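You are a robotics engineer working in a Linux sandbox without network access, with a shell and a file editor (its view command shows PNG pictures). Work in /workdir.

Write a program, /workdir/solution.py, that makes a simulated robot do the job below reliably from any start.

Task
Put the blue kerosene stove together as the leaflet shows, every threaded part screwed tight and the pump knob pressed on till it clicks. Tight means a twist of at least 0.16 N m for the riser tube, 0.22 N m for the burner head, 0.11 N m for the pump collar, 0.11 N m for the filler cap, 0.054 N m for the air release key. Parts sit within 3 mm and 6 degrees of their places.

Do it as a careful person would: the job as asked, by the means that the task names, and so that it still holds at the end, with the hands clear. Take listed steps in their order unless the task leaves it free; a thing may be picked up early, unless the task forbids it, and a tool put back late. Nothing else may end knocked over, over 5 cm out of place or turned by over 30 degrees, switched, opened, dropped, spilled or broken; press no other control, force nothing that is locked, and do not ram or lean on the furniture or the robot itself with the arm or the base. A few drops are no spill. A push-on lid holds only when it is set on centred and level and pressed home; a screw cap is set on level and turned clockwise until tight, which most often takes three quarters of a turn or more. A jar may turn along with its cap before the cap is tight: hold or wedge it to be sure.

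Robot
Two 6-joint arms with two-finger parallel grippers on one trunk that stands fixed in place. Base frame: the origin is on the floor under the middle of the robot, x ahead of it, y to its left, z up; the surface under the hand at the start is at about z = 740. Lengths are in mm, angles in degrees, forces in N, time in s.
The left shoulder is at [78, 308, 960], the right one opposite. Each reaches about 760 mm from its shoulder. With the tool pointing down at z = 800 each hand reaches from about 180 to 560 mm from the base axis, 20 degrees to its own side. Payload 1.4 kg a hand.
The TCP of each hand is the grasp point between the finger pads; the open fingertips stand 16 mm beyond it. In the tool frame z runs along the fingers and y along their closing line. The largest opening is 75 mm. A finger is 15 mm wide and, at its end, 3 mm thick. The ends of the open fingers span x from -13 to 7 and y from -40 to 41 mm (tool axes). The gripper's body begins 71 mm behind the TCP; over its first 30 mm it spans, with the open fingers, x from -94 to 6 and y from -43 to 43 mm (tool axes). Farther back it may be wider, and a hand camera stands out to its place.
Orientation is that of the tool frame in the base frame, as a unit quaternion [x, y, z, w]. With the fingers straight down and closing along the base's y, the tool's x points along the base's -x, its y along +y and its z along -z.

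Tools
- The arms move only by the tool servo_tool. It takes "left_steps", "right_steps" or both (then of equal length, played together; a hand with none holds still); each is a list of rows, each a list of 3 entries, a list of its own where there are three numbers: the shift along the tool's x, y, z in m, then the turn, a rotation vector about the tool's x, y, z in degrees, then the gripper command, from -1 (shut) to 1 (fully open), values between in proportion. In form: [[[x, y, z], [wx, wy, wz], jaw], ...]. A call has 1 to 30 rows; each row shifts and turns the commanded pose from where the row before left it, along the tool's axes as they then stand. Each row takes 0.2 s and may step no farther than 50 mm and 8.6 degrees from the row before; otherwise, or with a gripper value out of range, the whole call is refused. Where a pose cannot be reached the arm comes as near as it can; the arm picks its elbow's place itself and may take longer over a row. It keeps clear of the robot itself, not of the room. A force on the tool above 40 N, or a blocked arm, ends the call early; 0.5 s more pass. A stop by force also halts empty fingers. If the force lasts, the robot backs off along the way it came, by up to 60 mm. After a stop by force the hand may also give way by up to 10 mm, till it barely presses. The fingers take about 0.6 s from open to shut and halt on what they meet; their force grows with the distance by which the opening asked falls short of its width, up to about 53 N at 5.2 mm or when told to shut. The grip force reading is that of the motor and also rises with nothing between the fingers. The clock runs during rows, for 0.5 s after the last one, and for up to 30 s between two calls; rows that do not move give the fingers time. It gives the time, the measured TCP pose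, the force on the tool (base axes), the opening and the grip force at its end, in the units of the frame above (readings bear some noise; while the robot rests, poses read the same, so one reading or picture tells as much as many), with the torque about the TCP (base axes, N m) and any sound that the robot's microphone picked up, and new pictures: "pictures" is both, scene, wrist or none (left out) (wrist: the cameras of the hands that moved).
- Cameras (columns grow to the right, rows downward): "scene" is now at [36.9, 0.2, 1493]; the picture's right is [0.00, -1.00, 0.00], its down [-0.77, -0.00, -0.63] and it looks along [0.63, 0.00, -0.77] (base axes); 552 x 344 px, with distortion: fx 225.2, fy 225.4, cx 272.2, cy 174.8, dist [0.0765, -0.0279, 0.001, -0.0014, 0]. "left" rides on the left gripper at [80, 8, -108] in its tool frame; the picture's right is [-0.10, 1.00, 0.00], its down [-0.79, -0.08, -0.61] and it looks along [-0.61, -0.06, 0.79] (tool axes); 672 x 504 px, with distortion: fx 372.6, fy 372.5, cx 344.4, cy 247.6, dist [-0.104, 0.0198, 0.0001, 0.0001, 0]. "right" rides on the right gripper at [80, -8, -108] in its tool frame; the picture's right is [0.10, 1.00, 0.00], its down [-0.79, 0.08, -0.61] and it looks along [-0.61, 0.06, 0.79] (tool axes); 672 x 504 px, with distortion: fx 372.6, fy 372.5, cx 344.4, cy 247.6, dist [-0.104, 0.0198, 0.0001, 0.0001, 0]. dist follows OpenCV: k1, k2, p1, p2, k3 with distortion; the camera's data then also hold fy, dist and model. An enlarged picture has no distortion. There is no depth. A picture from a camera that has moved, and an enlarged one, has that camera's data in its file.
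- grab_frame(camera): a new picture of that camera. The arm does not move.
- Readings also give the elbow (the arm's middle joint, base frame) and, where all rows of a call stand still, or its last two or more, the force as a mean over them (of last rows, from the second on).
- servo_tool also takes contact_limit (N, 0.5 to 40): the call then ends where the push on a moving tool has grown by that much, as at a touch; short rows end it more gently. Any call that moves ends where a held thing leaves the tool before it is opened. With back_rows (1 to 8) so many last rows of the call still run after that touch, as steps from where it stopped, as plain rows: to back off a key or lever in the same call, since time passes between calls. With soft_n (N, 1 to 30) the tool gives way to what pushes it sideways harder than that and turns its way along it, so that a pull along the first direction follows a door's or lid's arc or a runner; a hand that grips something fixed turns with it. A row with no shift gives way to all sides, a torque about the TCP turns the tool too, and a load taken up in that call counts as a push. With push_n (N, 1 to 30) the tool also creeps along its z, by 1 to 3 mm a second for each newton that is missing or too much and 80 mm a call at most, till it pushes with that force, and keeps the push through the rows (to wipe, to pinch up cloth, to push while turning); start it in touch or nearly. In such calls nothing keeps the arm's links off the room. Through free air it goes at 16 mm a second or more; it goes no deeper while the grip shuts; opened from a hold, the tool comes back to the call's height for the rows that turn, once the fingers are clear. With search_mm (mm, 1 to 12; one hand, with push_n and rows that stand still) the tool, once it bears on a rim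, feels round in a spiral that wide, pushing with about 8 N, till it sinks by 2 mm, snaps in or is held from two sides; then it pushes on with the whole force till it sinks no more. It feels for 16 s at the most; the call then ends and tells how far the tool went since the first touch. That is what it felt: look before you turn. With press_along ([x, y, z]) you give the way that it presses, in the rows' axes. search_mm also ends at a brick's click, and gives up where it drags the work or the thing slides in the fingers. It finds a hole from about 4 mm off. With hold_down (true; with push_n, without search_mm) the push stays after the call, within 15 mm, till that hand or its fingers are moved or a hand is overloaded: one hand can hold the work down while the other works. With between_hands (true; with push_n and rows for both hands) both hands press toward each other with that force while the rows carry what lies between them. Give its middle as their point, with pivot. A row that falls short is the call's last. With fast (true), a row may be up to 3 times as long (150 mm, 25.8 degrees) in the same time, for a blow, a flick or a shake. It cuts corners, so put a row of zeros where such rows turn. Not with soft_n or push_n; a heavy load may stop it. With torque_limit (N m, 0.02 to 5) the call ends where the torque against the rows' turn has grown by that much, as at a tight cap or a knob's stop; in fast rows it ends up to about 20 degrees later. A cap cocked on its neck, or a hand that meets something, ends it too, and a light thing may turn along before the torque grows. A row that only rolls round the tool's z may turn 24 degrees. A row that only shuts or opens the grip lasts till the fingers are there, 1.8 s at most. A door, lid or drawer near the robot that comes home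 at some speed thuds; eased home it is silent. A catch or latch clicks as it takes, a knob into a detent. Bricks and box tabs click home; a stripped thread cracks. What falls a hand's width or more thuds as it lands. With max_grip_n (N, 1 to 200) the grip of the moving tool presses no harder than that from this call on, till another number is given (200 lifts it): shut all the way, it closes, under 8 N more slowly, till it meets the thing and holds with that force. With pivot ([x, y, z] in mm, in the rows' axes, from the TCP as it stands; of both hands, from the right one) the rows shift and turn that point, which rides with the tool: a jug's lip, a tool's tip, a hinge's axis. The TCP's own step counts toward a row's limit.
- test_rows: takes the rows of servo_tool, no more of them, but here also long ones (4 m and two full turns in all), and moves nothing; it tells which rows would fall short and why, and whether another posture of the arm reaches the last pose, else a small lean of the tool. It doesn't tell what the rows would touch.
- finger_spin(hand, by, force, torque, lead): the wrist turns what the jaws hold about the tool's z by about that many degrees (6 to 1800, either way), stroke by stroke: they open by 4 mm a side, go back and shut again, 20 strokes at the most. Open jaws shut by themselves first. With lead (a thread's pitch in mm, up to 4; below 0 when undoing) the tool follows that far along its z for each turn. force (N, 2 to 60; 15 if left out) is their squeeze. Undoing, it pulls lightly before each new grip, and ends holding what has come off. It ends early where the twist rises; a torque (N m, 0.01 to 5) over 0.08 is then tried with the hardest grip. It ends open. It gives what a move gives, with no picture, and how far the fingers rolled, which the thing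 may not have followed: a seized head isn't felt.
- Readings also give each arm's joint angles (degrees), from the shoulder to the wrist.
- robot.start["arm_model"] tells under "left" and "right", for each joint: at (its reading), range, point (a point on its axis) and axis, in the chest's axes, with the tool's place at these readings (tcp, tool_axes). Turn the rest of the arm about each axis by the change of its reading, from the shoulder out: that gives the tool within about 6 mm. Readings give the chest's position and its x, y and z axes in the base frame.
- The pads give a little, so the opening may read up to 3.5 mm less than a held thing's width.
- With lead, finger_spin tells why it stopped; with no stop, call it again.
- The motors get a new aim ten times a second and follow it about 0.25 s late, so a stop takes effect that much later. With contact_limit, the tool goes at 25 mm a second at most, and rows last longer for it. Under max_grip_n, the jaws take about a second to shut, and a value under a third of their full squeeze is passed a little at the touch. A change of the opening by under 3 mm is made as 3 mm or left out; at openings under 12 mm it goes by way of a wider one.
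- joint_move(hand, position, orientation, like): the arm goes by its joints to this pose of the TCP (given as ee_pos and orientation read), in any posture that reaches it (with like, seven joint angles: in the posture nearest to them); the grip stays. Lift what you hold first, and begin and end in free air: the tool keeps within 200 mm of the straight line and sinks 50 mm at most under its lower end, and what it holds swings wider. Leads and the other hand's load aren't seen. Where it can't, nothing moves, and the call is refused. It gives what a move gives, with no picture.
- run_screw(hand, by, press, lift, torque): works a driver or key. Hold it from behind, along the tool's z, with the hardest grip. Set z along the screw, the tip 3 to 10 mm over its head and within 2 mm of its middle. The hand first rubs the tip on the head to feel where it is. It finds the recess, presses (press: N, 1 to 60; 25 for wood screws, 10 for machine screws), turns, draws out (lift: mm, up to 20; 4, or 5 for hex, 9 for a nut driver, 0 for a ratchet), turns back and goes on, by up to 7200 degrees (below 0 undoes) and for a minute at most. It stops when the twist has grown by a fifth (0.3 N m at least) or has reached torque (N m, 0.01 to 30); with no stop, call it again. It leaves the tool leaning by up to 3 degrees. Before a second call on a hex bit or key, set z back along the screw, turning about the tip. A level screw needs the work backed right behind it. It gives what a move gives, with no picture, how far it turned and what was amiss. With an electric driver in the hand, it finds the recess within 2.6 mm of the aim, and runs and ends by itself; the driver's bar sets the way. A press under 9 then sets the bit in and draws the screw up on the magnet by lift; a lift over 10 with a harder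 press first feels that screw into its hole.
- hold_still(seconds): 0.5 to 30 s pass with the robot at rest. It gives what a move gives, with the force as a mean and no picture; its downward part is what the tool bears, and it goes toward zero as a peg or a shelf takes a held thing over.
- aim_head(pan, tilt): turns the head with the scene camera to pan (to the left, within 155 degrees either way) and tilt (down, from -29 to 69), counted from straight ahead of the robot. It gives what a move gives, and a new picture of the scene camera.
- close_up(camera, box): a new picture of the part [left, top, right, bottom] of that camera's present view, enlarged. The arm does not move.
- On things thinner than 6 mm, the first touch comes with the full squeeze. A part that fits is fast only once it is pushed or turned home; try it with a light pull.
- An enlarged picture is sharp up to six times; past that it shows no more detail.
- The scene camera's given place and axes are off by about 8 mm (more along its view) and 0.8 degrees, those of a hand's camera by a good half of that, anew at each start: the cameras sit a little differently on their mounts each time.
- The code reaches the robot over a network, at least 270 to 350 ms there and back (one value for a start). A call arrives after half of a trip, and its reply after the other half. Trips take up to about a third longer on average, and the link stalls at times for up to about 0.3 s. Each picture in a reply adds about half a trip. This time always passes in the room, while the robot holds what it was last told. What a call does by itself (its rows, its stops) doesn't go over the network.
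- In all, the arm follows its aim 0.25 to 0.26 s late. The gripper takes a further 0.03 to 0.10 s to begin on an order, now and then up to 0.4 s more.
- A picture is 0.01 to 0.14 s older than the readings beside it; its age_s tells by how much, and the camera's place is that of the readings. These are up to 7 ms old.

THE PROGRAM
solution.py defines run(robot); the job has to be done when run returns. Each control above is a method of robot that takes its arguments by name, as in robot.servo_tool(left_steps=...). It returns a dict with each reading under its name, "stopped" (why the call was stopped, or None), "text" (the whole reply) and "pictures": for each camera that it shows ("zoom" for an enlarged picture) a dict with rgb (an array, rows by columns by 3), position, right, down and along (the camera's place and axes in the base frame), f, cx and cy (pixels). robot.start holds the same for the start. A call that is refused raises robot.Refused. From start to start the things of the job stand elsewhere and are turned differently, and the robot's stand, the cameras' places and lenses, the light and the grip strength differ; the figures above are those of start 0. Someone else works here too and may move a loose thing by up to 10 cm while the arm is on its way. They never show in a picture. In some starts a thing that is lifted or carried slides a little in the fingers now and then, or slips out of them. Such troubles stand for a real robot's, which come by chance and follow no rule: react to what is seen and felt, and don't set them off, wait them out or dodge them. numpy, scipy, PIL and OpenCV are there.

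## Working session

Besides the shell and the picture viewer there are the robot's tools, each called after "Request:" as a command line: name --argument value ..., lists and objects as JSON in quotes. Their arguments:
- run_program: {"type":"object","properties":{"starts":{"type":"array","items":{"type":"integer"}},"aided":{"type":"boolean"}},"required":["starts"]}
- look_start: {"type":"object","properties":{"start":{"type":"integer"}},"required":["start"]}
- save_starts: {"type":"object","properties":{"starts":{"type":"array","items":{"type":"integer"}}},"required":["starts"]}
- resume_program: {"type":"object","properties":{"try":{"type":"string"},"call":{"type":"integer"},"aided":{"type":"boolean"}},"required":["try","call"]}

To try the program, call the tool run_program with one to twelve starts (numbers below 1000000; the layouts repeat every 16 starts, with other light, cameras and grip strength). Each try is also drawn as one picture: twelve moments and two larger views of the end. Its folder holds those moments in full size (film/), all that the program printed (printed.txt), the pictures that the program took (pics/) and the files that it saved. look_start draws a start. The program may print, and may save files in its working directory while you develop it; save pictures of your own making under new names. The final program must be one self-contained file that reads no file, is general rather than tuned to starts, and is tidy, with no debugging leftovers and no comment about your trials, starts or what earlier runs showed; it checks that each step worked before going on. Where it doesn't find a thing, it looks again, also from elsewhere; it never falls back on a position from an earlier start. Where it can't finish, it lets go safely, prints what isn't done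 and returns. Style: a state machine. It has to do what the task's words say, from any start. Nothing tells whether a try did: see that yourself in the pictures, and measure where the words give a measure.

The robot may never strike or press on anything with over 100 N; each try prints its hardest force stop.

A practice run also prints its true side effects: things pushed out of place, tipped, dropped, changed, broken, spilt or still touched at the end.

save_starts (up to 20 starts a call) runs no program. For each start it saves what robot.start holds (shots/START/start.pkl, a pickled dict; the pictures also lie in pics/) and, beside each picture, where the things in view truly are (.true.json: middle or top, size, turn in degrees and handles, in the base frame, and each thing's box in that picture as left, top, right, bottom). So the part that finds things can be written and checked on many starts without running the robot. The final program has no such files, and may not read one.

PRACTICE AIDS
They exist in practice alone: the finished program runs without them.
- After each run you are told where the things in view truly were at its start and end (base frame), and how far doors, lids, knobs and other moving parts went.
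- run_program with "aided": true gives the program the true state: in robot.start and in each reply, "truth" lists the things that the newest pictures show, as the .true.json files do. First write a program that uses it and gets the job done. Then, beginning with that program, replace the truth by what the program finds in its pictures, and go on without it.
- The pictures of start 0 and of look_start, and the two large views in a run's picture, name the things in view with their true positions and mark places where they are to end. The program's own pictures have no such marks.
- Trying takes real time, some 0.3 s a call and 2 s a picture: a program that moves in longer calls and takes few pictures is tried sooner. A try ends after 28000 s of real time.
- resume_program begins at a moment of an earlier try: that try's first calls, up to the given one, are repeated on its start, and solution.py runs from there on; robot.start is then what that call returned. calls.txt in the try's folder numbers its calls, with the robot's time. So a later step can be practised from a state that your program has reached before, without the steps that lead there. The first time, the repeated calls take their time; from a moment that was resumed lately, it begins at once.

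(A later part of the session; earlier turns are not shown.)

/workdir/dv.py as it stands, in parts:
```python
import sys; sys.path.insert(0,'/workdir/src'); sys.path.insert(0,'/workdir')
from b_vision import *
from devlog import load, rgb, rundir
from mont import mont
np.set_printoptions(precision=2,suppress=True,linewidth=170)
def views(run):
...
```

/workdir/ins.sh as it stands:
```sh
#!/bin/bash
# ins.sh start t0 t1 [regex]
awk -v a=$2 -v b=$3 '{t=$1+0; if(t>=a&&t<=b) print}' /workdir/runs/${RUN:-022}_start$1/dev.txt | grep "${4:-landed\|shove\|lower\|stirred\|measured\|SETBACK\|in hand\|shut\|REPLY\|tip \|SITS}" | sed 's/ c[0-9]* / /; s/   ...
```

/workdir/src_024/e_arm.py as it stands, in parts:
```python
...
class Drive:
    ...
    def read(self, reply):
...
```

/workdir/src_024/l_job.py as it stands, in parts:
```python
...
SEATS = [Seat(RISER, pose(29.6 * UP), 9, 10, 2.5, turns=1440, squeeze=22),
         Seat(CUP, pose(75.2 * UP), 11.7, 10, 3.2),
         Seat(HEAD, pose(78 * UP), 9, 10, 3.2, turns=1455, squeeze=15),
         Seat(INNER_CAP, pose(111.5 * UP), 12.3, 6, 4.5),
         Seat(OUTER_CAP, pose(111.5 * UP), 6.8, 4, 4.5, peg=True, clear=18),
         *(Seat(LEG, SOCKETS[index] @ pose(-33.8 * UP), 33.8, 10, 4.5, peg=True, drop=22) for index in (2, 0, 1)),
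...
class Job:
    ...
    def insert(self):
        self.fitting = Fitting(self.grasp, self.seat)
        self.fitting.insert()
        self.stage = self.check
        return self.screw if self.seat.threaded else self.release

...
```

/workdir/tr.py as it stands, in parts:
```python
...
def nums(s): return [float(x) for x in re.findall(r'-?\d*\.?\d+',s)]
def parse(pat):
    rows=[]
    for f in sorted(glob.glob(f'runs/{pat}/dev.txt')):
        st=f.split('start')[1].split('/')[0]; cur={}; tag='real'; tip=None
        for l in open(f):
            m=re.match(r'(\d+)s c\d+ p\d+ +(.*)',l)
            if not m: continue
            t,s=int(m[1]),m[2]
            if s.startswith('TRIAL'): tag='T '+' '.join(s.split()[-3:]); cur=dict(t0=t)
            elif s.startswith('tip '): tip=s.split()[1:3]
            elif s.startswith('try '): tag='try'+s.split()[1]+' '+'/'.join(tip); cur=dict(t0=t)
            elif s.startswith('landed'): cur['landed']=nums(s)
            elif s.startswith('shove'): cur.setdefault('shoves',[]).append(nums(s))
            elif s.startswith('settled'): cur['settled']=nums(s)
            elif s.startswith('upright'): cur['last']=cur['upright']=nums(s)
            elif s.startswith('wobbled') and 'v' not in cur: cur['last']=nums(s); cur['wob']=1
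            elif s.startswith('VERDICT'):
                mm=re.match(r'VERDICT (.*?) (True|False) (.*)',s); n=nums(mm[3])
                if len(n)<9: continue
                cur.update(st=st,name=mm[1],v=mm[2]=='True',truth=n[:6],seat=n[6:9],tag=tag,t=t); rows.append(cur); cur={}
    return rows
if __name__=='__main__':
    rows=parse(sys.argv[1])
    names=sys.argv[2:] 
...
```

```bash
cd /workdir; export RUN=024; W=120 ./ins.sh 501 675 1000 'stood\|land\|shove\|settled\|upright\|measured\|SETB\|tip \|in hand\|try\|lower\|wobb\|shut\|sight' | cut -d' ' -f1,3- | head -90
```

```text
675s sight tank 5 [-1.7 .41 .74 -.32 .40 -.19] .94 707
686s sight rack 9 [-3.5 1.3 .48 .22 .80 -.06] .94 466
693s shut 7.8 [-1.3 .33 .27] (T [-208.5 203.0] 9 164 -102 1)
695s tip 10 0 [.06 1.00 0] [-46.5 19.1 95.2 61.7 2.3 -90.4] (0 0)
699s in hand [.91 -.22 -2.3 .14 -1.3 -.75] .98 .72 338
699s sight tank 5 [-1.8 2.2 -1.4 .28 .32 -.46] .97 935
699s measured [10.9 -14.9 55.1] 8.8 7.5 (T [37.4 -44.5] 58 215 -60 9)
699s try 0
710s land .14 -.24
710s landed [-.73 -4.2 35.5] 9.2 7.5 (T [24.3 -53.0] 38 195 -62 10)
712s shove .48 1.1 -.82 -.31 (T [24.3 -53.0] 38 195 -62 10)
714s shove .96 2.6 -.60 -.62 (T [24.3 -53.0] 38 195 -62 10)
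716s shove 1.5 3 .05 -.75 (T [24.3 -53.0] 38 195 -62 10)
718s shove 2.1 3.9 -.25 -.94 (T [24.3 -53.0] 38 195 -62 10)
720s settled [.16 -2 35.0] 8.8 7.5 (T [24.3 -53.0] 38 195 -62 10)
722s upright [.64 -2.2 35.2] .76 7.5 (T [33.3 -53.9] 41 196 -61 1)
726s wobbled [3.7 -6.4 35.5] .98 7.5 (T [37.9 -51.8] 42 196 -61 1)
726s try 1
740s land .04 -.25
740s landed [-1.2 -3.3 35.3] 9.3 7.5 (T [23.3 -52.8] 38 195 -62 10)
742s shove .48 .91 -.03 -.31 (T [23.3 -52.8] 38 195 -62 10)
744s shove .96 1.8 -.61 -.62 (T [23.3 -52.8] 38 195 -62 10)
746s shove 1.5 2.8 .45 -.61 (T [23.3 -52.8] 38 195 -62 10)
748s shove 2.1 3.9 .15 -.78 (T [23.3 -52.8] 38 195 -62 10)
750s settled [-1.2 -1.5 34.8] 9 7.5 (T [23.3 -52.8] 38 195 -62 10)
753s upright [-1.7 -3.7 35.2] .74 7.5 (T [33.9 -56.1] 41 196 -61 1)
756s wobbled [-.44 -7 35.5] .74 7.5 (T [37.8 -56.9] 42 196 -61 1)
756s try 2
770s land .20 -.24
770s landed [1.1 -3.2 35.4] 9.5 7.5 (T [23.8 -50.8] 38 195 -61 10)
772s shove .48 1.1 -.70 -.35 (T [23.8 -50.8] 38 195 -61 10)
774s shove .96 1.8 .52 -.28 (T [23.8 -50.8] 38 195 -61 10)
776s shove 1.5 2.5 .77 -.45 (T [23.8 -50.8] 38 195 -61 10)
778s shove 2.1 4 .21 -.88 (T [23.8 -50.8] 38 195 -61 10)
780s settled [1.5 -1.2 35.1] 9.2 7.5 (T [23.8 -50.8] 38 195 -61 10)
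783s upright [.56 -3.6 35.2] .81 7.5 (T [34.3 -54.1] 41 196 -61 1)
787s wobbled [1.4 -4 35.2] .47 7.5 (T [35.5 -53.3] 42 196 -61 1)
790s in hand [1 .06 -2.3 -.02 -1.3 -1.0] .96 .72 331
790s sight tank 5 [.81 1.7 .25 -.01 .15 .02] .97 938
790s measured [12.1 -14.4 48.7] 9.6 7.5 (T [37.2 -40.4] 50 208 -61 10)
790s try 3
805s land .13 -.15
805s landed [-.21 -4.5 35.0] 9.7 7.5 (T [24.9 -50.1] 38 195 -62 10)
807s shove .48 1.2 -.21 -.08 (T [24.9 -50.1] 38 195 -62 10)
809s shove .96 2.5 -.28 -.36 (T [24 -49.9] 38 195 -62 10)
810s shove 1.5 3.4 -.31 -.58 (T [24 -49.9] 38 195 -62 10)
812s shove 2.1 4.3 .42 -.62 (T [24 -49.9] 38 195 -62 10)
815s settled [.18 -1.8 34.6] 9.2 7.5 (T [23 -49.7] 38 195 -62 10)
817s upright [.90 -2.1 34.7] .63 7.5 (T [33.7 -52.0] 42 196 -61 1)
821s wobbled [4.8 -6.8 34.9] 1.1 7.5 (T [38.3 -49.8] 42 196 -61 1)
821s try 4
833s land .06 -.28
833s landed [-2.5 -5.2 35.5] 9.8 7.5 (T [24.3 -53.0] 38 195 -62 10)
835s shove .48 1.1 -.12 -.76 (T [24.3 -53.0] 38 195 -62 10)
837s shove .96 1.8 .01 -.99 (T [24.3 -53.0] 38 195 -62 10)
838s shove 1.5 3 .52 -1.2 (T [24.3 -53.0] 38 195 -62 10)
840s shove 2.1 4.4 .04 -1.3 (T [23.3 -52.8] 38 195 -62 10)
843s settled [-1.6 -2.5 34.4] 9.3 7.5 (T [23.3 -52.8] 38 195 -62 10)
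845s upright [1.5 -5.4 34.7] .98 7.5 (T [36.7 -52.6] 42 196 -61 1)
849s wobbled [4.6 -9.2 21.2] .70 7.5 (T [42.2 -50.7] 28 182 -61 1)
849s try 5
857s land .02 -.26
857s landed [3.5 -5.8 35.7] 9.7 7.5 (T [26.5 -47.4] 38 196 -62 10)
859s shove .48 1.5 -.72 -.47 (T [26.5 -47.4] 38 196 -62 10)
860s shove .96 2.2 -.47 -.65 (T [26.5 -47.4] 38 196 -62 10)
862s shove 1.5 3 -.31 -.84 (T [26.5 -47.4] 38 196 -62 10)
864s shove 2.1 4.3 .11 -.97 (T [26.5 -47.4] 38 196 -62 10)
867s settled [3.9 -3.6 34.9] 9.2 7.5 (T [25.6 -47.1] 38 196 -62 10)
869s upright [5.3 -6.4 34.8] .90 7.5 (T [38.5 -48.9] 41 196 -61 1)
869s try 6
879s land .62 -.22
880s land .18 -.15
880s landed [.73 -2.8 34.9] 9.9 7.5 (T [23 -49.7] 38 195 -62 11)
882s shove .48 .82 -.30 -.21 (T [23 -49.7] 38 195 -62 10)
884s shove .96 2.1 -.40 -.45 (T [23 -49.7] 38 195 -62 10)
886s shove 1.5 3.5 -.43 -.60 (T [23 -49.7] 38 195 -62 10)
888s shove 2.1 3.9 -.44 -.69 (T [22 -49.5] 38 195 -62 10)
890s settled [1.8 -1 34.5] 9.5 7.5 (T [22 -49.5] 38 195 -62 10)
893s upright [2.3 -2.7 34.7] .67 7.5 (T [34 -51.0] 41 196 -61 1)
896s wobbled [6.5 -7.3 22.5] .71 7.5 (T [40.7 -48.3] 29 183 -61 1)
898s SETBACK Trouble('the leg does not go in')
898s tip 10 0 [.07 1.00 0] [-45 19.6 95.4 61.1 .73 -87.8] (0 0)
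900s in hand [.41 -.05 -2 .16 -.46 .41] .98 .72 332
900s sight tank 5 [-1.3 -.38 .41 -.07 .16 -.34] .97 949
900s measured [15.5 -14.2 52.6] 9.6 7.5 (T [36.9 -37.3] 53 210 -61 10)
900s try 0
911s land .04 -.45
912s land 0 -.45
914s land .15 -.39
915s land .14 -.33
```

```bash
cd /workdir; python3 - <<'EOF'
s=open('tr.py').read()
s=s.replace("""                if len(n)<9: continue
""","""                if len(n)<9:
                    E=cur.get('last',[])
                    if len(E)<11: cur={}; continue
                    n=E[5:11]+min((x for x in SEATXYZ[mm[1]]),key=lambda x:np.hypot(x[0]-E[5],x[1]-E[6]))
""")
s=s.replace("def parse(pat):","""sys.path.insert(0,'/workdir/src')
from l_job import SEATS
SEATXYZ={}
for x in SEATS: SEATXYZ.setdefault(x.kind.name,[]).append(list(x.local[:3,3]))
def parse(pat):""")
s=s.replace("cur=dict(t0=t)\n            elif s.startswith('landed')","rows.append(dict(cur,st=st,name=name,v=False,truth=[0]*6,seat=[0]*3,tag=otag+' slid',t=t)) if 'landed' in cur else None; cur=dict(t0=t); otag=tag\n            elif s.startswith('====='): name=' '.join(s.split()[1:-1])\n            elif s.startswith('landed')")
s=s.replace("cur={}; tag='real'","cur={}; name=otag=''; tag='real'")
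open('tr.py','w').write(s)
EOF
python3 tr.py '024_*' riser priming burner filler key plunger collar knob ring | cut -c1-112
```

```text
air re 496 1016 try0 7/0         land   6.8 sh 5 6 6 8     set   6.2 end   4.8 r5.6   TRUE z  7 r4.1 t1 Y 23
air re 497 1313 try0 7/0         land   4.6 sh 0 1 6       set   1.3 end   0.8 r0.3   TRUE z  4 r2.4 t0 Y 22
air re 499 2071 try0 7/0         land   4.6 sh 0 5 5 6     set   2.5 end   1.1 r1.0   TRUE z  4 r0.7 t0 Y 22
air re 500 1020 try0 7/0         land   6.7 sh 4 5 6 6     set   2.1 end   1.4 r1.2   TRUE z  4 r1.3 t0 Y 26
air re 503 1633 try0 7/0         land   5.8 sh 0 1 5 6     set   4.0 end   1.8 r0.6   TRUE z  4 r1.0 t0 Y 22
air re 504 1238 try0 7/0         land   4.2 sh 1 1 6 6     set   2.0 end   0.3 r0.9   TRUE z  4 r1.6 t0 Y 24
air re 505 1750 try0 7/0         land   5.6 sh 1 1 5 6     set   3.8 end   2.3 r0.3   TRUE z  4 r0.7 t0 Y 26
air re 506  993 try0 7/0         land   4.5 sh 1 5 5 5     set   1.6 end   0.9 r0.8   TRUE z  4 r1.0 t0 Y 22
air re 507 1234 try0 7/0         land   5.0 sh 0 0 1 6     set   1.9 end   1.4 r1.1   TRUE z  4 r0.7 t0 Y 23
burner 496  450 try0 10/0        land   9.0 sh 0 1 2 3     set   8.6 end   4.8 r2.2   TRUE z  5 r0.8 t0 Y 27
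burner 497  519 try0 10/0        land   8.3 sh 1 4 4 5     set   7.2 end   3.8 r0.8   TRUE z  5 r0.1 t0 Y 24
burner 498  491 try0 10/0        land   8.8 sh 0 3 4 4     set   8.2 end   5.0 r1.4   TRUE z  5 r0.5 t0 Y 22
burner 499  466 try0 10/0        land   7.3 sh 0 1 6 6     set   7.0 end   3.3 r1.0   TRUE z  5 r0.7 t0 Y 26
burner 500  422 try0 10/0 slid   land   9.2 sh 0 5 6 13                 TRUE z  0 r0.0 t0 - 17
burner 500  441 try1 10/0 slid   land  10.5 sh 0 1 22                   TRUE z  0 r0.0 t0 - 19
burner 500  461 try2 10/0 slid   land  10.7 sh 0 12                     TRUE z  0 r0.0 t0 - 20
burner 500  480 try3 10/0        land  -1.2 sh                       end  -5.1 r7.6   TRUE z -2 r10.9 t13 - 19
burner 500  498 try4 10/0        land  -0.1 sh                       end  -4.8 r7.9   TRUE z -2 r10.8 t13 - 18
burner 500  514 try5 10/0 slid   land   7.5 sh 8 16                     TRUE z  0 r0.0 t0 - 16
burner 500  530 try6 10/0        land   1.2 sh                       end   0.8 r5.1   TRUE z  4 r8.8 t13 Y 16
burner 501  488 try0 10/0        land   8.5 sh 0 0 6 7     set   7.7 end   4.3 r2.3   TRUE z  5 r0.3 t0 Y 23
burner 502  540 try0 10/0        land   8.0 sh 1 3 4 4     set   7.7 end   3.8 r1.9   TRUE z  5 r0.8 t0 Y 29
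burner 503  557 try0 10/0        land   8.8 sh 0 1 1 7     set   8.6 end   4.3 r2.1   TRUE z  5 r0.9 t0 Y 26
burner 504  512 try0 10/0        land   8.4 sh 1 2 3 4     set   7.5 end   3.4 r3.9   TRUE z  5 r1.0 t0 Y 27
burner 505  476 try0 10/0        land   8.4 sh 0 1 4 5     set   8.1 end   3.7 r1.3   TRUE z  5 r0.7 t0 Y 26
burner 506  408 try0 10/0        land   9.1 sh 0 1 6 6     set   8.7 end   4.1 r1.7   TRUE z  5 r1.0 t0 Y 24
burner 507  504 try0 10/0        land   8.4 sh 1 1 5 6     set   7.6 end   3.8 r2.3   TRUE z  5 r0.9 t0 Y 26
filler 496  906 try0 5/0         land  10.6 sh 1 1 8 8     set   4.9 end   1.6 r1.7   TRUE z  3 r1.2 t0 Y 23
filler 497 1209 try0 5/0         land   9.9 sh 2 8 8 8     set   3.7 end   1.6 r1.1   TRUE z  3 r2.4 t0 Y 27
filler 498 2522 try0 5/0         land   9.1 sh 0 2 8 8     set   3.9 end   1.4 r1.3   TRUE z  3 r0.5 t0 Y 28
filler 499 1966 try0 5/0         land   8.5 sh 1 8 8 9     set   2.7 end   0.5 r0.5   TRUE z  3 r0.7 t0 Y 23
filler 500  865 try0 5/0         land   8.9 sh 0 0 1 2     set   8.7 end   8.3 r5.1 w TRUE z 10 r7.0 t1 - 29
filler 500  889 try1 5/0         land   9.4 sh 0 1 2 3     set   8.8 end   8.5 r4.5 w TRUE z 10 r6.5 t1 - 24
filler 500  910 try2 5/0         land   9.8 sh -0 0 1 9    set   3.8 end   0.8 r1.4   TRUE z  3 r1.3 t0 Y 21
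filler 502 2575 try0 5/0         land   9.4 sh 0 2 8 9     set   4.2 end   1.9 r1.3   TRUE z  3 r0.7 t0 Y 28
filler 503 1528 try0 5/0         land  10.1 sh 1 7 7 8     set   4.7 end   1.7 r0.6   TRUE z  3 r1.0 t0 Y 26
filler 504 1135 try0 5/0         land   8.9 sh 2 8 8 9     set   5.2 end   1.2 r0.9   TRUE z  3 r1.6 t0 Y 29
filler 505 1646 try0 5/0         land   9.4 sh 1 2 9 9     set   4.1 end   1.3 r1.4   TRUE z  3 r0.7 t0 Y 26
filler 506  885 try0 5/0         land   9.6 sh 1 2 8 9     set   3.3 end   0.8 r1.1   TRUE z  3 r1.0 t0 Y 21
filler 507 1128 try0 5/0         land   9.5 sh 0 0 2 9     set   3.4 end   1.2 r1.4   TRUE z  3 r1.6 t0 Y 26
inner  496  575 try0 6/0         land  10.5 sh 1 5         set  -0.1 end  -1.3 r1.1   TRUE z  0 r0.8 t1 Y 19
inner  497  654 try0 6/0         land  11.3 sh 0 5 5 6     set   2.8 end  -0.7 r0.9   TRUE z  0 r1.0 t2 Y 27
inner  498  623 try0 6/0         land  11.5 sh 0 7 8       set   0.6 end  -0.6 r2.0   TRUE z  0 r0.8 t0 Y 25
inner  499  592 try0 6/0         land   9.8 sh 1 1 5       set  -0.6 end  -1.7 r0.7   TRUE z  0 r0.7 t1 Y 21
inner  501  620 try0 6/0         land  11.9 sh 0 1 7 8     set   2.2 end   0.0 r0.1   TRUE z  0 r0.3 t1 Y 27
inner  502  671 try0 6/0         land  10.4 sh 0 1 5       set  -0.6 end  -2.3 r0.6   TRUE z  0 r1.6 t1 Y 25
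inner  503  696 try0 6/0         land  11.8 sh 0 7         set   1.0 end  -1.4 r0.7   TRUE z  0 r0.6 t1 Y 18
inner  504  640 try0 6/0         land   8.6 sh 2           set   1.6 end  -1.1 r1.4   TRUE z  0 r1.0 t1 Y 24
inner  505  605 try0 6/0         land  10.7 sh 1 5 6 6     set   3.4 end  -0.9 r0.9   TRUE z  0 r1.4 t1 Y 25
inner  506  540 try0 6/0         land  10.6 sh 0 1 6       set   0.4 end  -1.4 r0.9   TRUE z  0 r0.6 t2 Y 26
inner  507  627 try0 6/0         land  10.9 sh 0 6         set   0.7 end  -1.0 r1.1   TRUE z  0 r0.9 t1 Y 20
outer  496  632 try0 4/0         land   6.1 sh 1 2 3 6     set   2.1 end   1.3 r3.2   TRUE z  2 r0.5 t1 Y 30
outer  497  711 try0 4/0         land   6.4 sh 1 5 6 10    set   4.6 end   3.4 r6.1 w TRUE z  6 r1.0 t1 - 28
outer  497  741 try1 4/0         land   5.5 sh 1 4 7 7     set   5.4 end   4.8 r1.7 w TRUE z  8 r2.8 t1 - 30
outer  497  770 try2 4/0         land   5.9 sh 1 6 8 8     set   4.1 end   3.7 r4.7 w TRUE z  6 r1.0 t1 - 29
outer  497  803 try3 4/0         land   6.1 sh 3 7 8 8     set   4.7 end   4.4 r2.8 w TRUE z  6 r0.1 t1 - 29
outer  497  825 try4 4/0 slid    land   6.2 sh 1 6 12 14                TRUE z  0 r0.0 t0 - 22
outer  497  853 try5 4/0         land   6.0 sh 1 2 10 10   set   4.3 end   4.0 r3.3 w TRUE z  6 r1.0 t0 - 28
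outer  497  883 try6 4/0         land   6.1 sh 1 8 8 9     set   4.5 end   4.1 r4.2 w TRUE z  6 r1.0 t1 - 30
outer  497  903 try0 0/0 slid    land   5.7 sh                          TRUE z  0 r0.0 t0 - 15
outer  497  910 try1 0/0 slid    land   6.6 sh                          TRUE z  0 r0.0 t0 - 7
outer  497  927 try2 0/0 slid    land   5.5 sh                          TRUE z  0 r0.0 t0 - 17
outer  497  938 try3 0/0 slid    land   6.6 sh                          TRUE z  0 r0.0 t0 - 11
outer  497  950 try4 0/0 slid    land   6.9 sh                          TRUE z  0 r0.0 t0 - 12
outer  497  964 try5 0/0 slid    land   6.5 sh                          TRUE z  0 r0.0 t0 - 14
outer  497 1012 try6 0/0 slid    land   6.3 sh                          TRUE z  0 r0.0 t0 - 48
outer  497 1035 try0 4/0         land   6.3 sh 1 8         set  -0.9 end  -1.4 r3.8   TRUE z  0 r1.0 t2 Y 23
outer  498  677 try0 4/0         land  18.1 sh 1 7         set   6.3 end   6.6 r1.7 w TRUE z  8 r1.6 t1 - 28
outer  498  700 try1 4/0         land   6.3 sh 2 6 8 9     set  -0.3 end  -0.4 r3.3   TRUE z  0 r0.5 t1 Y 23
outer  499  646 try0 4/0 slid    land  15.2 sh 1 3 19                   TRUE z  0 r0.0 t0 - 24
outer  499  669 try1 4/0         land  15.1 sh 5           set   3.0 end   3.2 r5.0 w TRUE z  6 r5.6 t1 - 23
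outer  499  694 try2 4/0         land  14.1 sh 2 11        set  -1.5 end  -1.6 r4.4   TRUE z  2 r0.8 t0 Y 25
outer  501  669 try0 4/0         land   7.5 sh 1 2 8       set   0.6 end  -0.2 r3.7   TRUE z  0 r0.8 t2 Y 23
outer  502  722 try0 4/0         land   6.3 sh 1 2 7 9     set  -0.3 end  -1.0 r4.0   TRUE z  0 r0.5 t1 Y 25
outer  503  745 try0 4/0         land   6.0 sh 1 2 8       set  -2.0 end  -2.4 r4.2   TRUE z  0 r0.6 t1 Y 22
outer  504  699 try0 4/0         land   5.5 sh 0 2 7 8     set   1.4 end   0.8 r4.4   TRUE z  4 r1.6 t1 Y 26
outer  505  657 try0 4/0         land   7.0 sh 3 5 6 6     set   0.4 end  -0.8 r3.2   TRUE z  0 r0.3 t1 Y 26
outer  506  591 try0 4/0         land   5.7 sh 3 7 7 8     set  -1.3 end  -2.8 r4.4   TRUE z  0 r0.6 t1 Y 25
outer  507  681 try0 4/0         land  15.0 sh 4           set   5.4 end   6.7 r3.3 w TRUE z  8 r2.3 t2 - 29
outer  507  709 try1 4/0         land  15.3 sh 1 6         set   3.9 end   5.3 r0.8 w TRUE z  8 r3.5 t3 - 28
outer  507  732 try2 4/0 slid    land   4.5 sh 1 8 14                   TRUE z  0 r0.0 t0 - 23
outer  507  752 try3 4/0         land   6.2 sh 1 8         set   0.9 end   0.4 r1.6   TRUE z  2 r0.9 t1 Y 20
pot ri 496  849 try0 0/0         land   4.0 sh                       end   0.2 r3.0   TRUE z -1 r4.5 t1 Y 18
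pot ri 499 1481 try0 0/0 slid    land   8.8 sh                          TRUE z  0 r0.0 t0 - 14
pot ri 499 1490 try1 0/0 slid    land   9.0 sh                          TRUE z  0 r0.0 t0 - 9
pot ri 499 1504 try2 0/0 slid    land   8.7 sh                          TRUE z  0 r0.0 t0 - 14
pot ri 499 1513 try3 0/0 slid    land  10.6 sh                          TRUE z  0 r0.0 t0 - 9
pot ri 499 1520 try4 0/0 slid    land  10.4 sh                          TRUE z  0 r0.0 t0 - 7
pot ri 499 1531 try5 0/0 slid    land   9.5 sh                          TRUE z  0 r0.0 t0 - 11
pot ri 499 1541 try6 0/0 slid    land   9.7 sh                          TRUE z  0 r0.0 t0 - 10
pot ri 499 1554 try0 0/0 slid    land   9.4 sh                          TRUE z  0 r0.0 t0 - 13
pot ri 499 1563 try1 0/0 slid    land   8.9 sh                          TRUE z  0 r0.0 t0 - 9
pot ri 499 1573 try2 0/0 slid    land   9.4 sh                          TRUE z  0 r0.0 t0 - 10
pot ri 499 1588 try3 0/0         land   3.6 sh                       end  -4.2 r2.3   TRUE z -1 r2.7 t0 Y 15
pot ri 500  802 try0 0/0         land   3.4 sh                       end  -0.7 r1.4   TRUE z -2 r3.0 t1 Y 16
pot ri 503 1432 try0 0/0         land   5.2 sh                       end  -0.2 r8.8   TRUE z -1 r7.3 t0 - 19
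pot ri 503 1446 try1 0/0 slid    land   8.8 sh                          TRUE z  0 r0.0 t0 - 14
pot ri 503 1464 try2 0/0         land   1.1 sh                       end  -1.0 r3.9   TRUE z -1 r1.9 t0 Y 18
pot ri 504 1065 try0 0/0 slid    land   8.8 sh                          TRUE z  0 r0.0 t0 - 17
pot ri 504 1076 try1 0/0         land   6.2 sh                       end  -1.4 r2.2   TRUE z -1 r0.3 t1 Y 11
pot ri 505 1588 try0 0/0         land   1.1 sh                       end  -1.8 r0.4   TRUE z -1 r3.2 t0 Y 20
pot ri 506  806 try0 0/0         land   2.3 sh                       end   0.4 r4.5   TRUE z -1 r6.3 t1 Y 16
pot ri 507 1072 try0 0/0         land   7.1 sh                       end  -0.3 r4.5   TRUE z -2 r2.7 t1 Y 17
primin 496  393 try0 10/0        land  11.3 sh 0 0 4 5     set   3.5 end  -0.6 r1.4   TRUE z -0 r0.8 t1 Y 24
primin 497  468 try0 10/0        land  11.4 sh 0 3 4 4     set   4.2 end  -0.9 r1.1   TRUE z -0 r1.4 t1 Y 28
primin 498  445 try0 10/0        land  10.8 sh 3 3         set   1.7 end  -0.6 r1.9   TRUE z -1 r0.5 t3 Y 19
primin 499  412 try0 10/0        land  11.7 sh 0 1 6 6     set   5.8 end  -0.1 r0.9   TRUE z -0 r0.8 t1 Y 27
primin 500  375 try0 10/0        land  10.7 sh 0 4         set   0.9 end  -1.0 r0.8   TRUE z -0 r0.3 t0 Y 20
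primin 501  437 try0 10/0        land  11.2 sh 0 4 4 4     set   1.2 end  -1.2 r0.6   TRUE z -0 r0.8 t0 Y 25
primin 502  484 try0 10/0        land  12.6 sh 0 4         set   2.3 end   0.2 r0.9   TRUE z -0 r0.5 t1 Y 22
primin 503  456 try0 10/0        land  12.5 sh 0 0 1 5     set   2.6 end  -0.1 r1.2   TRUE z -0 r1.6 t1 Y 25
primin 504  458 try0 10/0        land  12.2 sh 0 1 5       set   1.7 end  -0.3 r1.6   TRUE z -1 r1.2 t2 Y 23
primin 505  423 try0 10/0        land   8.7 sh 0 1 6 6     set  -0.5 end  -3.2 r1.0   TRUE z -0 r0.3 t1 Y 28
primin 506  357 try0 10/0        land  11.5 sh 0 5 5 6     set   3.0 end  -1.2 r1.0   TRUE z -0 r0.5 t0 Y 25
primin 507  452 try0 10/0        land  11.1 sh 0 4         set   1.4 end  -1.0 r0.8   TRUE z -0 r1.1 t1 Y 21
pump c 496 1185 try0 6/0         land  36.7 sh 1 9 15      set  25.4 end  14.6 r5.3   TRUE z 16 r3.6 t0 Y 21
pump c 496 1205 try0 6/0         land   9.8 sh 1 5         set   2.8 end   2.1 r1.4   TRUE z  3 r1.5 t0 Y 19
pump c 497 1529 try0 6/0         land  35.6 sh 1 9 14      set  20.5 end   9.1 r1.7   TRUE z 11 r1.8 t1 Y 24
pump c 497 1552 try0 6/0         land   9.0 sh 0 4         set   2.4 end   0.6 r0.7   TRUE z  3 r0.9 t0 Y 22
pump c 499 2360 try0 6/0         land  35.4 sh 4 10 14     set  21.2 end   9.1 r3.1   TRUE z 11 r4.0 t1 Y 18
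pump c 499 2383 try0 6/0         land   7.9 sh 1 2 6       set   1.4 end   0.0 r0.2   TRUE z  3 r1.6 t0 Y 21
pump c 500 1210 try0 6/0         land  36.6 sh 2 9 15 16   set  28.8 end  17.6 r4.0   TRUE z 18 r4.8 t1 Y 27
pump c 500 1236 try0 6/0         land   9.3 sh 0 1 6 7     set   4.1 end   0.9 r1.2   TRUE z  3 r1.6 t0 Y 25
pump c 503 1817 try0 6/0         land  36.1 sh 2 10 15     set  22.2 end   9.4 r1.1   TRUE z 11 r2.1 t1 Y 23
pump c 503 1841 try0 6/0         land   9.7 sh 0 1 6       set   3.3 end   1.7 r0.6   TRUE z  3 r1.3 t0 Y 22
pump c 504 1466 try0 6/0         land  35.0 sh 1 4 15 15   set  21.8 end   8.7 r3.5   TRUE z 11 r5.5 t1 Y 25
pump c 504 1491 try0 6/0         land   8.7 sh 0 1 5 9     set   1.0 end   0.3 r4.7   TRUE z  3 r2.0 t0 Y 23
pump c 505 1938 try0 6/0         land  35.9 sh 4 10 15 16  set  25.5 end  12.8 r1.9   TRUE z 14 r1.2 t2 Y 24
pump c 505 1963 try0 6/0         land  11.2 sh 0 2 5 6     set   5.5 end   3.6 r1.3   TRUE z  3 r1.0 t0 Y 23
pump c 506 1183 try0 6/0         land  35.7 sh 2 9 13      set  23.0 end   9.8 r1.1   TRUE z 12 r0.4 t1 Y 23
pump c 506 1206 try0 6/0         land   8.7 sh 1 2 6       set   2.3 end   0.6 r0.7   TRUE z  3 r1.3 t0 Y 20
pump c 507 1421 try0 6/0         land  36.1 sh 2 9 14      set  20.8 end   9.8 r3.4   TRUE z 11 r1.2 t2 Y 23
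pump c 507 1445 try0 6/0         land  11.2 sh 1 1 2 6     set   4.5 end   3.7 r1.9   TRUE z  3 r1.0 t0 Y 23
pump k 496 1319 try0 10/0        land   5.9 sh 1 6 7 7     set   0.5 end  -1.5 r2.2   TRUE z  1 r1.0 t1 Y 23
pump k 497 1661 try0 10/0        land   5.4 sh 1 5 6 6     set  -0.2 end  -2.8 r0.8   TRUE z  1 r0.4 t1 Y 25
pump k 499 2481 try0 10/0        land   5.4 sh 1 5         set  -1.1 end  -2.2 r1.3   TRUE z  1 r1.6 t1 Y 17
pump k 500 1361 try0 10/0        land   6.3 sh 0 1 9 9     set   0.7 end  -1.7 r0.7   TRUE z  1 r1.0 t1 Y 21
pump k 503 1948 try0 10/0        land   6.5 sh 1 1 5       set   1.2 end  -1.4 r1.9   TRUE z  1 r2.8 t1 Y 24
pump k 504 1628 try0 10/0        land   4.6 sh 1 1 4 7     set  -1.1 end  -3.5 r0.5   TRUE z  1 r2.4 t1 Y 25
pump k 505 2069 try0 10/0        land   5.8 sh 1 2 3 8     set   0.7 end  -1.6 r2.0   TRUE z  1 r0.5 t0 Y 23
pump k 506 1317 try0 10/0        land   5.2 sh 1 1 6 7     set  -0.9 end  -3.1 r1.1   TRUE z  1 r0.7 t0 Y 25
pump k 507 1561 try0 10/0        land   5.9 sh 1 2 6 6     set   0.2 end  -1.5 r1.3   TRUE z  1 r1.0 t0 Y 27
pump p 496 1130 try0 8/0         land  61.1 sh 0 0 0 1     set  61.1 end  50.9 r1.3 w TRUE z 50 r0.5 t1 Y 27
pump p 497 1471 try0 8/0         land  62.2 sh -0 -0 0 6   set  50.8 end  48.2 r2.5   TRUE z 47 r3.6 t1 Y 25
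pump p 499 2200 try0 8/0         land  62.4 sh 0 0 0 0     set  62.3 end  61.2 r4.8 w TRUE z 62 r2.7 t1 - 23
pump p 499 2227 try1 8/0         land  61.5 sh 0 0 0 1     set  61.5 end  61.1 r5.0 w TRUE z 62 r2.7 t1 - 27
pump p 499 2252 try2 8/0         land  62.4 sh 0 0 0 1     set  62.2 end  61.5 r6.4 w TRUE z 62 r5.8 t1 - 25
pump p 499 2282 try3 8/0         land  63.3 sh 0 0 1 5     set  59.1 end  56.8 r0.6 w TRUE z 54 r1.1 t1 - 26
pump p 499 2309 try4 8/0         land  63.6 sh 0 0 0 1     set  63.8 end  52.9 r1.2 w TRUE z 49 r3.0 t2 Y 27
pump p 500 1151 try0 8/0         land  59.9 sh -0 0 2 3    set  59.4 end  45.0 r1.6 w TRUE z 44 r1.2 t1 Y 27
pump p 503 1762 try0 8/0         land  61.0 sh 0 0 0 1     set  61.1 end  40.8 r2.9 w TRUE z 40 r2.8 t1 Y 24
pump p 504 1374 try0 8/0         land  60.5 sh 0 1 2 2     set  60.1 end  60.4 r5.6 w TRUE z 62 r4.8 t1 - 30
pump p 504 1403 try1 8/0         land  59.9 sh 0 0 1 1     set  60.1 end  47.7 r1.5 w TRUE z 46 r2.0 t1 Y 29
pump p 505 1879 try0 8/0         land  61.0 sh 0 0 1 6     set  49.3 end  41.7 r3.0   TRUE z 42 r2.0 t0 Y 26
pump p 506 1124 try0 8/0         land  61.8 sh 0 0 0 0     set  61.6 end  43.6 r1.0 w TRUE z 42 r0.7 t2 Y 24
pump p 507 1363 try0 8/0         land  61.7 sh 0 1 1 1     set  61.9 end  53.1 r1.1 w TRUE z 52 r1.7 t1 Y 26
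riser  496  274 try0 10/0        land   8.8 sh 0 4 5 5     set   6.0 end   4.9 r1.6   TRUE z  5 r0.5 t0 Y 22
riser  497  342 try0 10/0        land   9.5 sh 1 4 5 5     set   7.7 end   6.2 r3.2   TRUE z  5 r1.0 t0 Y 26
riser  498  313 try0 10/0        land   9.0 sh 2 3 3 3     set   6.5 end   4.5 r1.4   TRUE z  5 r0.5 t0 Y 26
riser  499  289 try0 10/0        land   8.2 sh 1 4 4 4     set   5.6 end   4.6 r1.5   TRUE z  5 r0.6 t0 Y 28
riser  500  259 try0 10/0        land   8.5 sh 1 5 5 6     set   6.8 end   5.1 r2.1   TRUE z  5 r1.2 t0 Y 26
riser  501  313 try0 10/0        land   8.8 sh 0 4 5 6     set   6.0 end   5.1 r1.8   TRUE z  5 r0.8 t0 Y 23
riser  502  365 try0 10/0        land   8.8 sh 2 3 3 4     set   6.7 end   4.7 r0.6   TRUE z  5 r0.5 t0 Y 28
riser  503  335 try0 10/0        land   8.0 sh 0 1 6 6     set   6.3 end   4.2 r1.6   TRUE z  5 r0.8 t0 Y 24
riser  504  333 try0 10/0        land   7.6 sh 1 1 5 6     set   6.0 end   3.6 r1.5   TRUE z  5 r0.7 t0 Y 26
riser  505  293 try0 10/0        land   9.2 sh 0 5 5 6     set   7.5 end   5.1 r2.3   TRUE z  5 r0.3 t0 Y 27
riser  506  235 try0 10/0        land   9.8 sh 0 3 4 4     set   7.9 end   6.0 r3.1   TRUE z  5 r0.6 t0 Y 27
riser  507  328 try0 10/0        land   9.1 sh 1 1 7 7     set   7.2 end   5.9 r3.1   TRUE z  5 r0.8 t0 Y 27
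```

```bash
cd /workdir; export RUN=024; for s in 496 500 503 504 505 506 507; do echo == $s; awk '/===== pot ring/{f=1} /===== filler/{f=0} f' runs/024_start$s/dev.txt | grep "before\|shut\|in hand\|sight tank\|measured\|landed\|upright\|lower\|SITS" | sed 's/ c[0-9]* / /; s/  */ /g; s/\.0 / /g; s/ \.00/ 0/g; s/-\.00/0/g' | cut -c1-125; done
```

```text
== 496
814s p69 before left pot ring 28 .08 [-1.1 8.5 0 0 0 -1.6]
824s p69 shut 24.8 [-.81 -2.1 -.63] (T [-323.8 318.9] 0 20 11 0)
831s p71 in hand [.04 -.84 .39 .21 -1.7 -.34] .62 .37 709
831s p71 in hand [.02 -.87 .42 .19 -1.8 -.35] .59 .36 710
831s p71 in hand [.20 -.36 -1 .42 -.48 -.67] .56 .31 714
831s p71 in hand [.10 -.70 .05 .14 -1.5 -.41] .60 .36 713
831s p71 in hand [-.01 -.89 .46 .24 -1.7 -.33] .62 .37 709
831s p71 in hand [.08 -.81 .35 .19 -1.7 -.36] .62 .37 708
831s p71 in hand [-.55 -.50 .70 .80 -1.3 .32] .60 .38 714
831s p71 sight tank 5 [2 -.99 -.15 -.56 -.43 -.13] .92 261
831s p71 measured [-3.5 2.9 18.0] 1.3 22.8 (T [-1.8 -2.6] 167 194 -91 2)
848s p71 landed [-.09 .15 4.0] 1.2 22.8 (T [1.3 .34] 153 179 -91 2)
849s p71 upright [2.9 -.55 .18] .24 22.8 (T [1.4 4.3] 152 174 -91 1)
850s p71 lower 0 1.5 [-.44 .48 .42] .35 22.8 (T [1.4 3.3] 152 173 -91 0)
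856s p73 sight tank 5 [-.15 -.63 .69 -.25 -.41 -.22] .92 471
856s p73 SITS pot ring [-.68 4.1 -.18 -.65 -.15 -.57] .74 599 (T [.38 3.4] 152 172 -91 0)
856s p73 SITS pot ring [2.7 2.2 -.97 .50 2.2 .15] .73 560 (T [.38 3.4] 152 172 -91 0)
860s p75 sight tank 5 [-1.1 -1.1 -.32 -.16 0 -.66] .94 431
860s p75 SITS pot ring [.28 2.3 -1.3 -.43 -.15 -.19] .82 586 (T [.38 3.4] 152 172 -91 0)
== 500
773s p68 before left pot ring 20 67.2 [-.96 9.6 0 0 0 -1.1]
779s p68 shut 25.8 [-.76 -.74 2.2] (T [-230.7 325.0] 0 20 16 0)
786s p70 in hand [3.8 .54 2.4 -.70 -2.6 -1.5] .71 .37 812
786s p70 in hand [3.6 .55 3.1 -.42 -3.5 -1.7] .65 .37 808
786s p70 in hand [3.9 .32 1.5 .34 -2.2 -.84] .63 .36 812
786s p70 in hand [3.8 .32 1.8 -.35 -2.1 -1.5] .68 .37 808
786s p70 in hand [3.8 .58 2.7 -.71 -2.9 -1.6] .74 .37 814
786s p70 in hand [3.8 .54 2.5 -.69 -2.7 -1.5] .73 .37 811
786s p70 in hand [-.13 -.10 4.5 -1.2 -.03 -1.2] .59 .30 794
786s p70 sight tank 5 [.55 1.7 -1.7 -.28 -.18 -.19] .98 208
786s p70 measured [-6.8 2.4 20.3] 2.2 22.6 (T [-1.7 -7.0] 168 196 3 3)
800s p70 landed [-1.2 1.4 3.4] 1.2 22.6 (T [-.70 -1.00] 151 177 1 2)
802s p70 upright [1 -.98 -.69] .05 22.6 (T [.30 3.0] 151 173 1 1)
803s p70 lower 0 1.5 [1.1 .42 1.6] .69 22.6 (T [.30 2.0] 151 174 1 1)
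808s p72 sight tank 5 [-.59 -1.7 .76 -.26 -.17 -.27] .97 461
808s p72 SITS pot ring [.46 3.1 -1.8 -.95 -.50 .31] .84 663 (T [.30 2.0] 152 172 1 0)
813s p74 sight tank 5 [-.04 .04 .68 -.22 -.17 -.18] .96 416
813s p74 SITS pot ring [.13 3 -2.1 -.37 -.08 .87] .82 588 (T [.30 2.0] 152 172 1 0)
== 503
1399s p94 before left pot ring 0 76.6 [5.6 .18 0 0 0 -1.5]
1406s p94 shut 22.4 [-.09 1.5 .08] (T [-245.5 279.8] 0 20 3 0)
1413s p96 in hand [4.8 .67 -.99 .42 -1.1 -.38] .74 .44 754
1413s p96 in hand [4.8 .68 -1 .53 -1.2 -.32] .73 .44 757
1413s p96 in hand [4.8 .66 -1.1 .55 -1.1 -.27] .74 .44 757
1413s p96 in hand [4.8 .67 -1.00 .45 -1.1 -.36] .74 .44 756
1413s p96 in hand [4.8 .68 -.90 .26 -1.2 -.49] .76 .44 753
1413s p96 in hand [4.8 .66 -1 .46 -1.1 -.29] .74 .44 761
1413s p96 in hand [4.6 .62 -.67 -.37 -.93 -1.1] .77 .44 750
1413s p96 sight tank 5 [2.5 -.20 -.07 -.01 -.20 -.09] .94 454
1413s p96 measured [-10.8 6.3 15.6] 2.2 22.4 (T [-4.3 -10.2] 165 190 0 2)
1431s p96 landed [-5.2 7.5 5.2] 2.3 22.4 (T [-5 -4.2] 155 180 0 2)
1432s p96 upright [-5.6 6.8 -.19] 1.2 22.4 (T [-6 -4.1] 152 173 0 0)
1446s p96 landed [-2.4 5.8 8.8] 2.1 22.4 (T [-2.9 -1.3] 159 183 0 1)
1463s p96 landed [-2.4 1.8 1.1] .84 22.4 (T [1.2 -.49] 151 175 0 1)
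1464s p96 upright [-2 3.4 -1.0] .32 22.4 (T [-1.8 .67] 152 172 0 0)
1466s p96 lower 0 1.5 [0 3.5 .54] .50 22.4 (T [-4.8 .82] 152 174 -1 1)
1470s p98 sight tank 5 [-.87 .26 .48 .05 .06 -.31] .98 555
1470s p98 SITS pot ring [-3.4 .38 -2.1 -.71 -.87 .79] .84 755 (T [-2.8 .72] 152 172 0 0)
1475s p100 sight tank 5 [.61 -1 1.4 -.43 .01 -.31] .97 464
1475s p100 SITS pot ring [-3.3 .05 -1.7 -.46 -.09 1.3] .84 603 (T [-2.8 .72] 152 172 0 0)
1480s p102 sight tank 5 [-1.3 -.24 .32 .08 -.14 -.40] .97 538
1480s p102 SITS pot ring [-2.9 .48 -2.4 -.38 -.63 1.1] .96 649 (T [-2.8 .72] 152 172 0 0)
== 504
1028s p82 before left pot ring 0 -106.3 [3 -.86 0 0 0 .21]
1040s p82 shut 22.8 [-1.9 -.56 -1.7] (T [-287.7 288.3] 0 20 18 0)
1048s p84 in hand [-.67 -1.1 -.15 -.20 -1.2 -.48] .74 .45 707
1048s p84 in hand [-.67 -1.1 -.13 -.20 -1.2 -.51] .73 .44 707
1048s p84 in hand [-.65 -1.1 -.20 -.27 -1.2 -.49] .74 .45 707
1048s p84 in hand [-.67 -1.1 -.17 -.23 -1.1 -.47] .73 .45 707
1048s p84 in hand [-.68 -1.1 -.12 -.16 -1.2 -.49] .75 .45 706
1048s p84 in hand [-.65 -1.1 -.14 -.21 -1.2 -.53] .74 .45 706
1048s p84 in hand [-.70 -1.1 -.16 -.18 -1.1 -.40] .74 .45 705
1048s p84 sight tank 5 [-.58 -.14 .14 -.07 -.08 .02] .97 422
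1048s p84 measured [-2.2 .58 20.3] .70 22.8 (T [1.2 -2.8] 172 197 179 2)
1065s p84 landed [-1 2.1 8.8] .20 22.8 (T [.28 -.81] 159 184 179 2)
1075s p84 landed [-.46 1.6 6.2] .15 22.8 (T [1.3 .17] 156 182 179 2)
1076s p84 upright [1.2 1.8 -1.4] .29 22.8 (T [.29 .19] 152 174 179 1)
1078s p84 lower 0 1.5 [-.20 .66 -.06] .24 22.8 (T [.29 .19] 152 174 179 1)
1083s p86 sight tank 5 [-.26 .24 .42 -.09 -.04 .14] .98 646
1083s p86 SITS pot ring [-.56 0 -1.5 -.15 -.17 -.46] .91 718 (T [.29 .19] 152 172 179 0)
== 505
1552s p88 before left pot ring 0 83.4 [2.7 4 0 0 0 -1.0]
1561s p88 shut 22.6 [.74 .12 .22] (T [-241.7 288.5] 0 20 -2 0)
1568s p90 in hand [1.2 .51 -.56 .32 -1.7 .36] .70 .43 838
1568s p90 in hand [1.2 .52 -.58 .32 -1.8 .37] .69 .43 838
1568s p90 in hand [1.2 .49 -.65 .44 -1.6 .36] .69 .43 838
1568s p90 in hand [1.2 .49 -.60 .39 -1.7 .35] .69 .43 837
1568s p90 in hand [1.2 .53 -.51 .27 -1.7 .37] .71 .43 835
1568s p90 in hand [1.2 .51 -.56 .32 -1.7 .36] .70 .43 837
1568s p90 in hand [1.2 .51 -.56 .35 -1.7 .35] .70 .43 837
1568s p90 sight tank 5 [1.8 -.24 -.10 -.08 -.07 -.20] .99 396
1568s p90 measured [-6.8 -.95 21.5] 2.5 22.6 (T [1.2 -5.8] 173 197 0 1)
1587s p90 landed [-.56 1.9 1.1] 1.5 22.6 (T [.33 2.2] 150 178 0 3)
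1588s p90 upright [.02 .38 -1.8] .19 22.7 (T [.35 3.2] 152 173 0 0)
1589s p90 lower 0 1.5 [.81 .46 -.01] .06 22.6 (T [.35 3.2] 152 173 0 0)
1595s p92 sight tank 5 [-.81 .07 .07 -.03 .27 -.29] .97 528
1595s p92 SITS pot ring [.72 2 -1.7 -.62 -.65 .50] .86 745 (T [.35 3.2] 152 172 0 0)
== 506
772s p67 before left pot ring 0 112.7 [9.4 -4.6 0 0 0 -2.3]
776s p68 before left pot ring 20 21.1 [.09 .21 0 0 0 -.15]
783s p68 shut 22.6 [.38 -.29 -1.1] (T [-264.3 302.8] 0 20 -24 0)
790s p70 in hand [-.47 .88 -.32 -.57 -.78 .09] .75 .45 724
790s p70 in hand [-.48 .90 -.30 -.60 -.84 .07] .73 .44 723
790s p70 in hand [-.47 .86 -.38 -.49 -.73 .18] .75 .44 723
790s p70 in hand [-.47 .87 -.35 -.53 -.75 .14] .74 .45 724
790s p70 in hand [-.48 .90 -.29 -.61 -.81 .05] .74 .45 723
790s p70 in hand [-.47 .88 -.32 -.58 -.80 .09] .74 .45 725
790s p70 in hand [-.47 .88 -.33 -.56 -.78 .06] .75 .45 723
790s p70 sight tank 5 [1.4 -1.7 .18 -.62 -.39 .09] .95 178
790s p70 measured [-6.7 3 17.4] 2.1 22.6 (T [-2.1 -6.3] 164 195 -90 3)
805s p70 landed [-.89 2.2 2.3] 1.1 22.6 (T [-.81 -.38] 151 178 -89 2)
806s p70 upright [3.1 -3.3 .37] .54 22.6 (T [5.4 3.3] 152 174 -90 1)
808s p70 lower 0 1.5 [.44 -.29 .56] .64 22.6 (T [5.4 3.3] 152 174 -90 1)
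813s p72 sight tank 5 [.57 -.36 1.2 -.19 -.11 -.23] .96 448
813s p72 SITS pot ring [2.1 1.8 -1 -.79 .37 -.33] .83 619 (T [2.3 1.5] 152 172 -90 0)
== 507
1038s p72 before left pot ring 35 -22.6 [20.7 16.3 0 0 0 -26.8]
1041s p73 before left pot ring 35 4.5 [-.22 1.8 0 0 0 .45]
1048s p73 shut 22.8 [.10 -.33 -2.1] (T [-354 332.4] 0 20 5 0)
1055s p75 in hand [-1.4 -.39 -.22 .98 -2 1.3] .63 .39 749
1055s p75 in hand [-.65 1.6 2.8 -3.6 -.54 .75] .33 .22 717
1055s p75 in hand [.09 -.33 -4 .26 -.94 -1.1] .42 .25 736
1055s p75 in hand [-1.4 -.35 -.25 .97 -2 1.3] .63 .39 747
1055s p75 in hand [.54 1 3.4 -3 1.1 2.1] .42 .22 735
1055s p75 in hand [2.4 2.2 .15 -3.7 .39 3.7] .37 .21 724
1055s p75 in hand [-1.4 -.39 -.22 .98 -2 1.3] .63 .39 750
1055s p75 sight tank 5 [1.1 -2.5 .11 -.20 -.52 -.18] .88 312
1055s p75 measured [-2.1 4.9 24.3] .90 22.8 (T [-2.8 -3.8] 176 199 -91 1)
1070s p75 landed [-.35 .19 7.1] 1.1 22.8 (T [2.3 -.85] 159 181 -90 1)
1072s p75 upright [.61 4.5 -.31] .71 22.8 (T [-2.7 .24] 151 174 -89 1)
1073s p75 lower 0 1.5 [-2.2 1.4 -.63] .11 22.8 (T [-2.8 -2.8] 152 173 -90 1)
1078s p77 sight tank 5 [.03 1 -.02 -.42 -.09 -.16] .91 297
1078s p77 SITS pot ring [-2.4 -1.2 -1.2 -.04 -.53 .43] .76 607 (T [-2.7 -1.8] 152 172 -90 0)
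```

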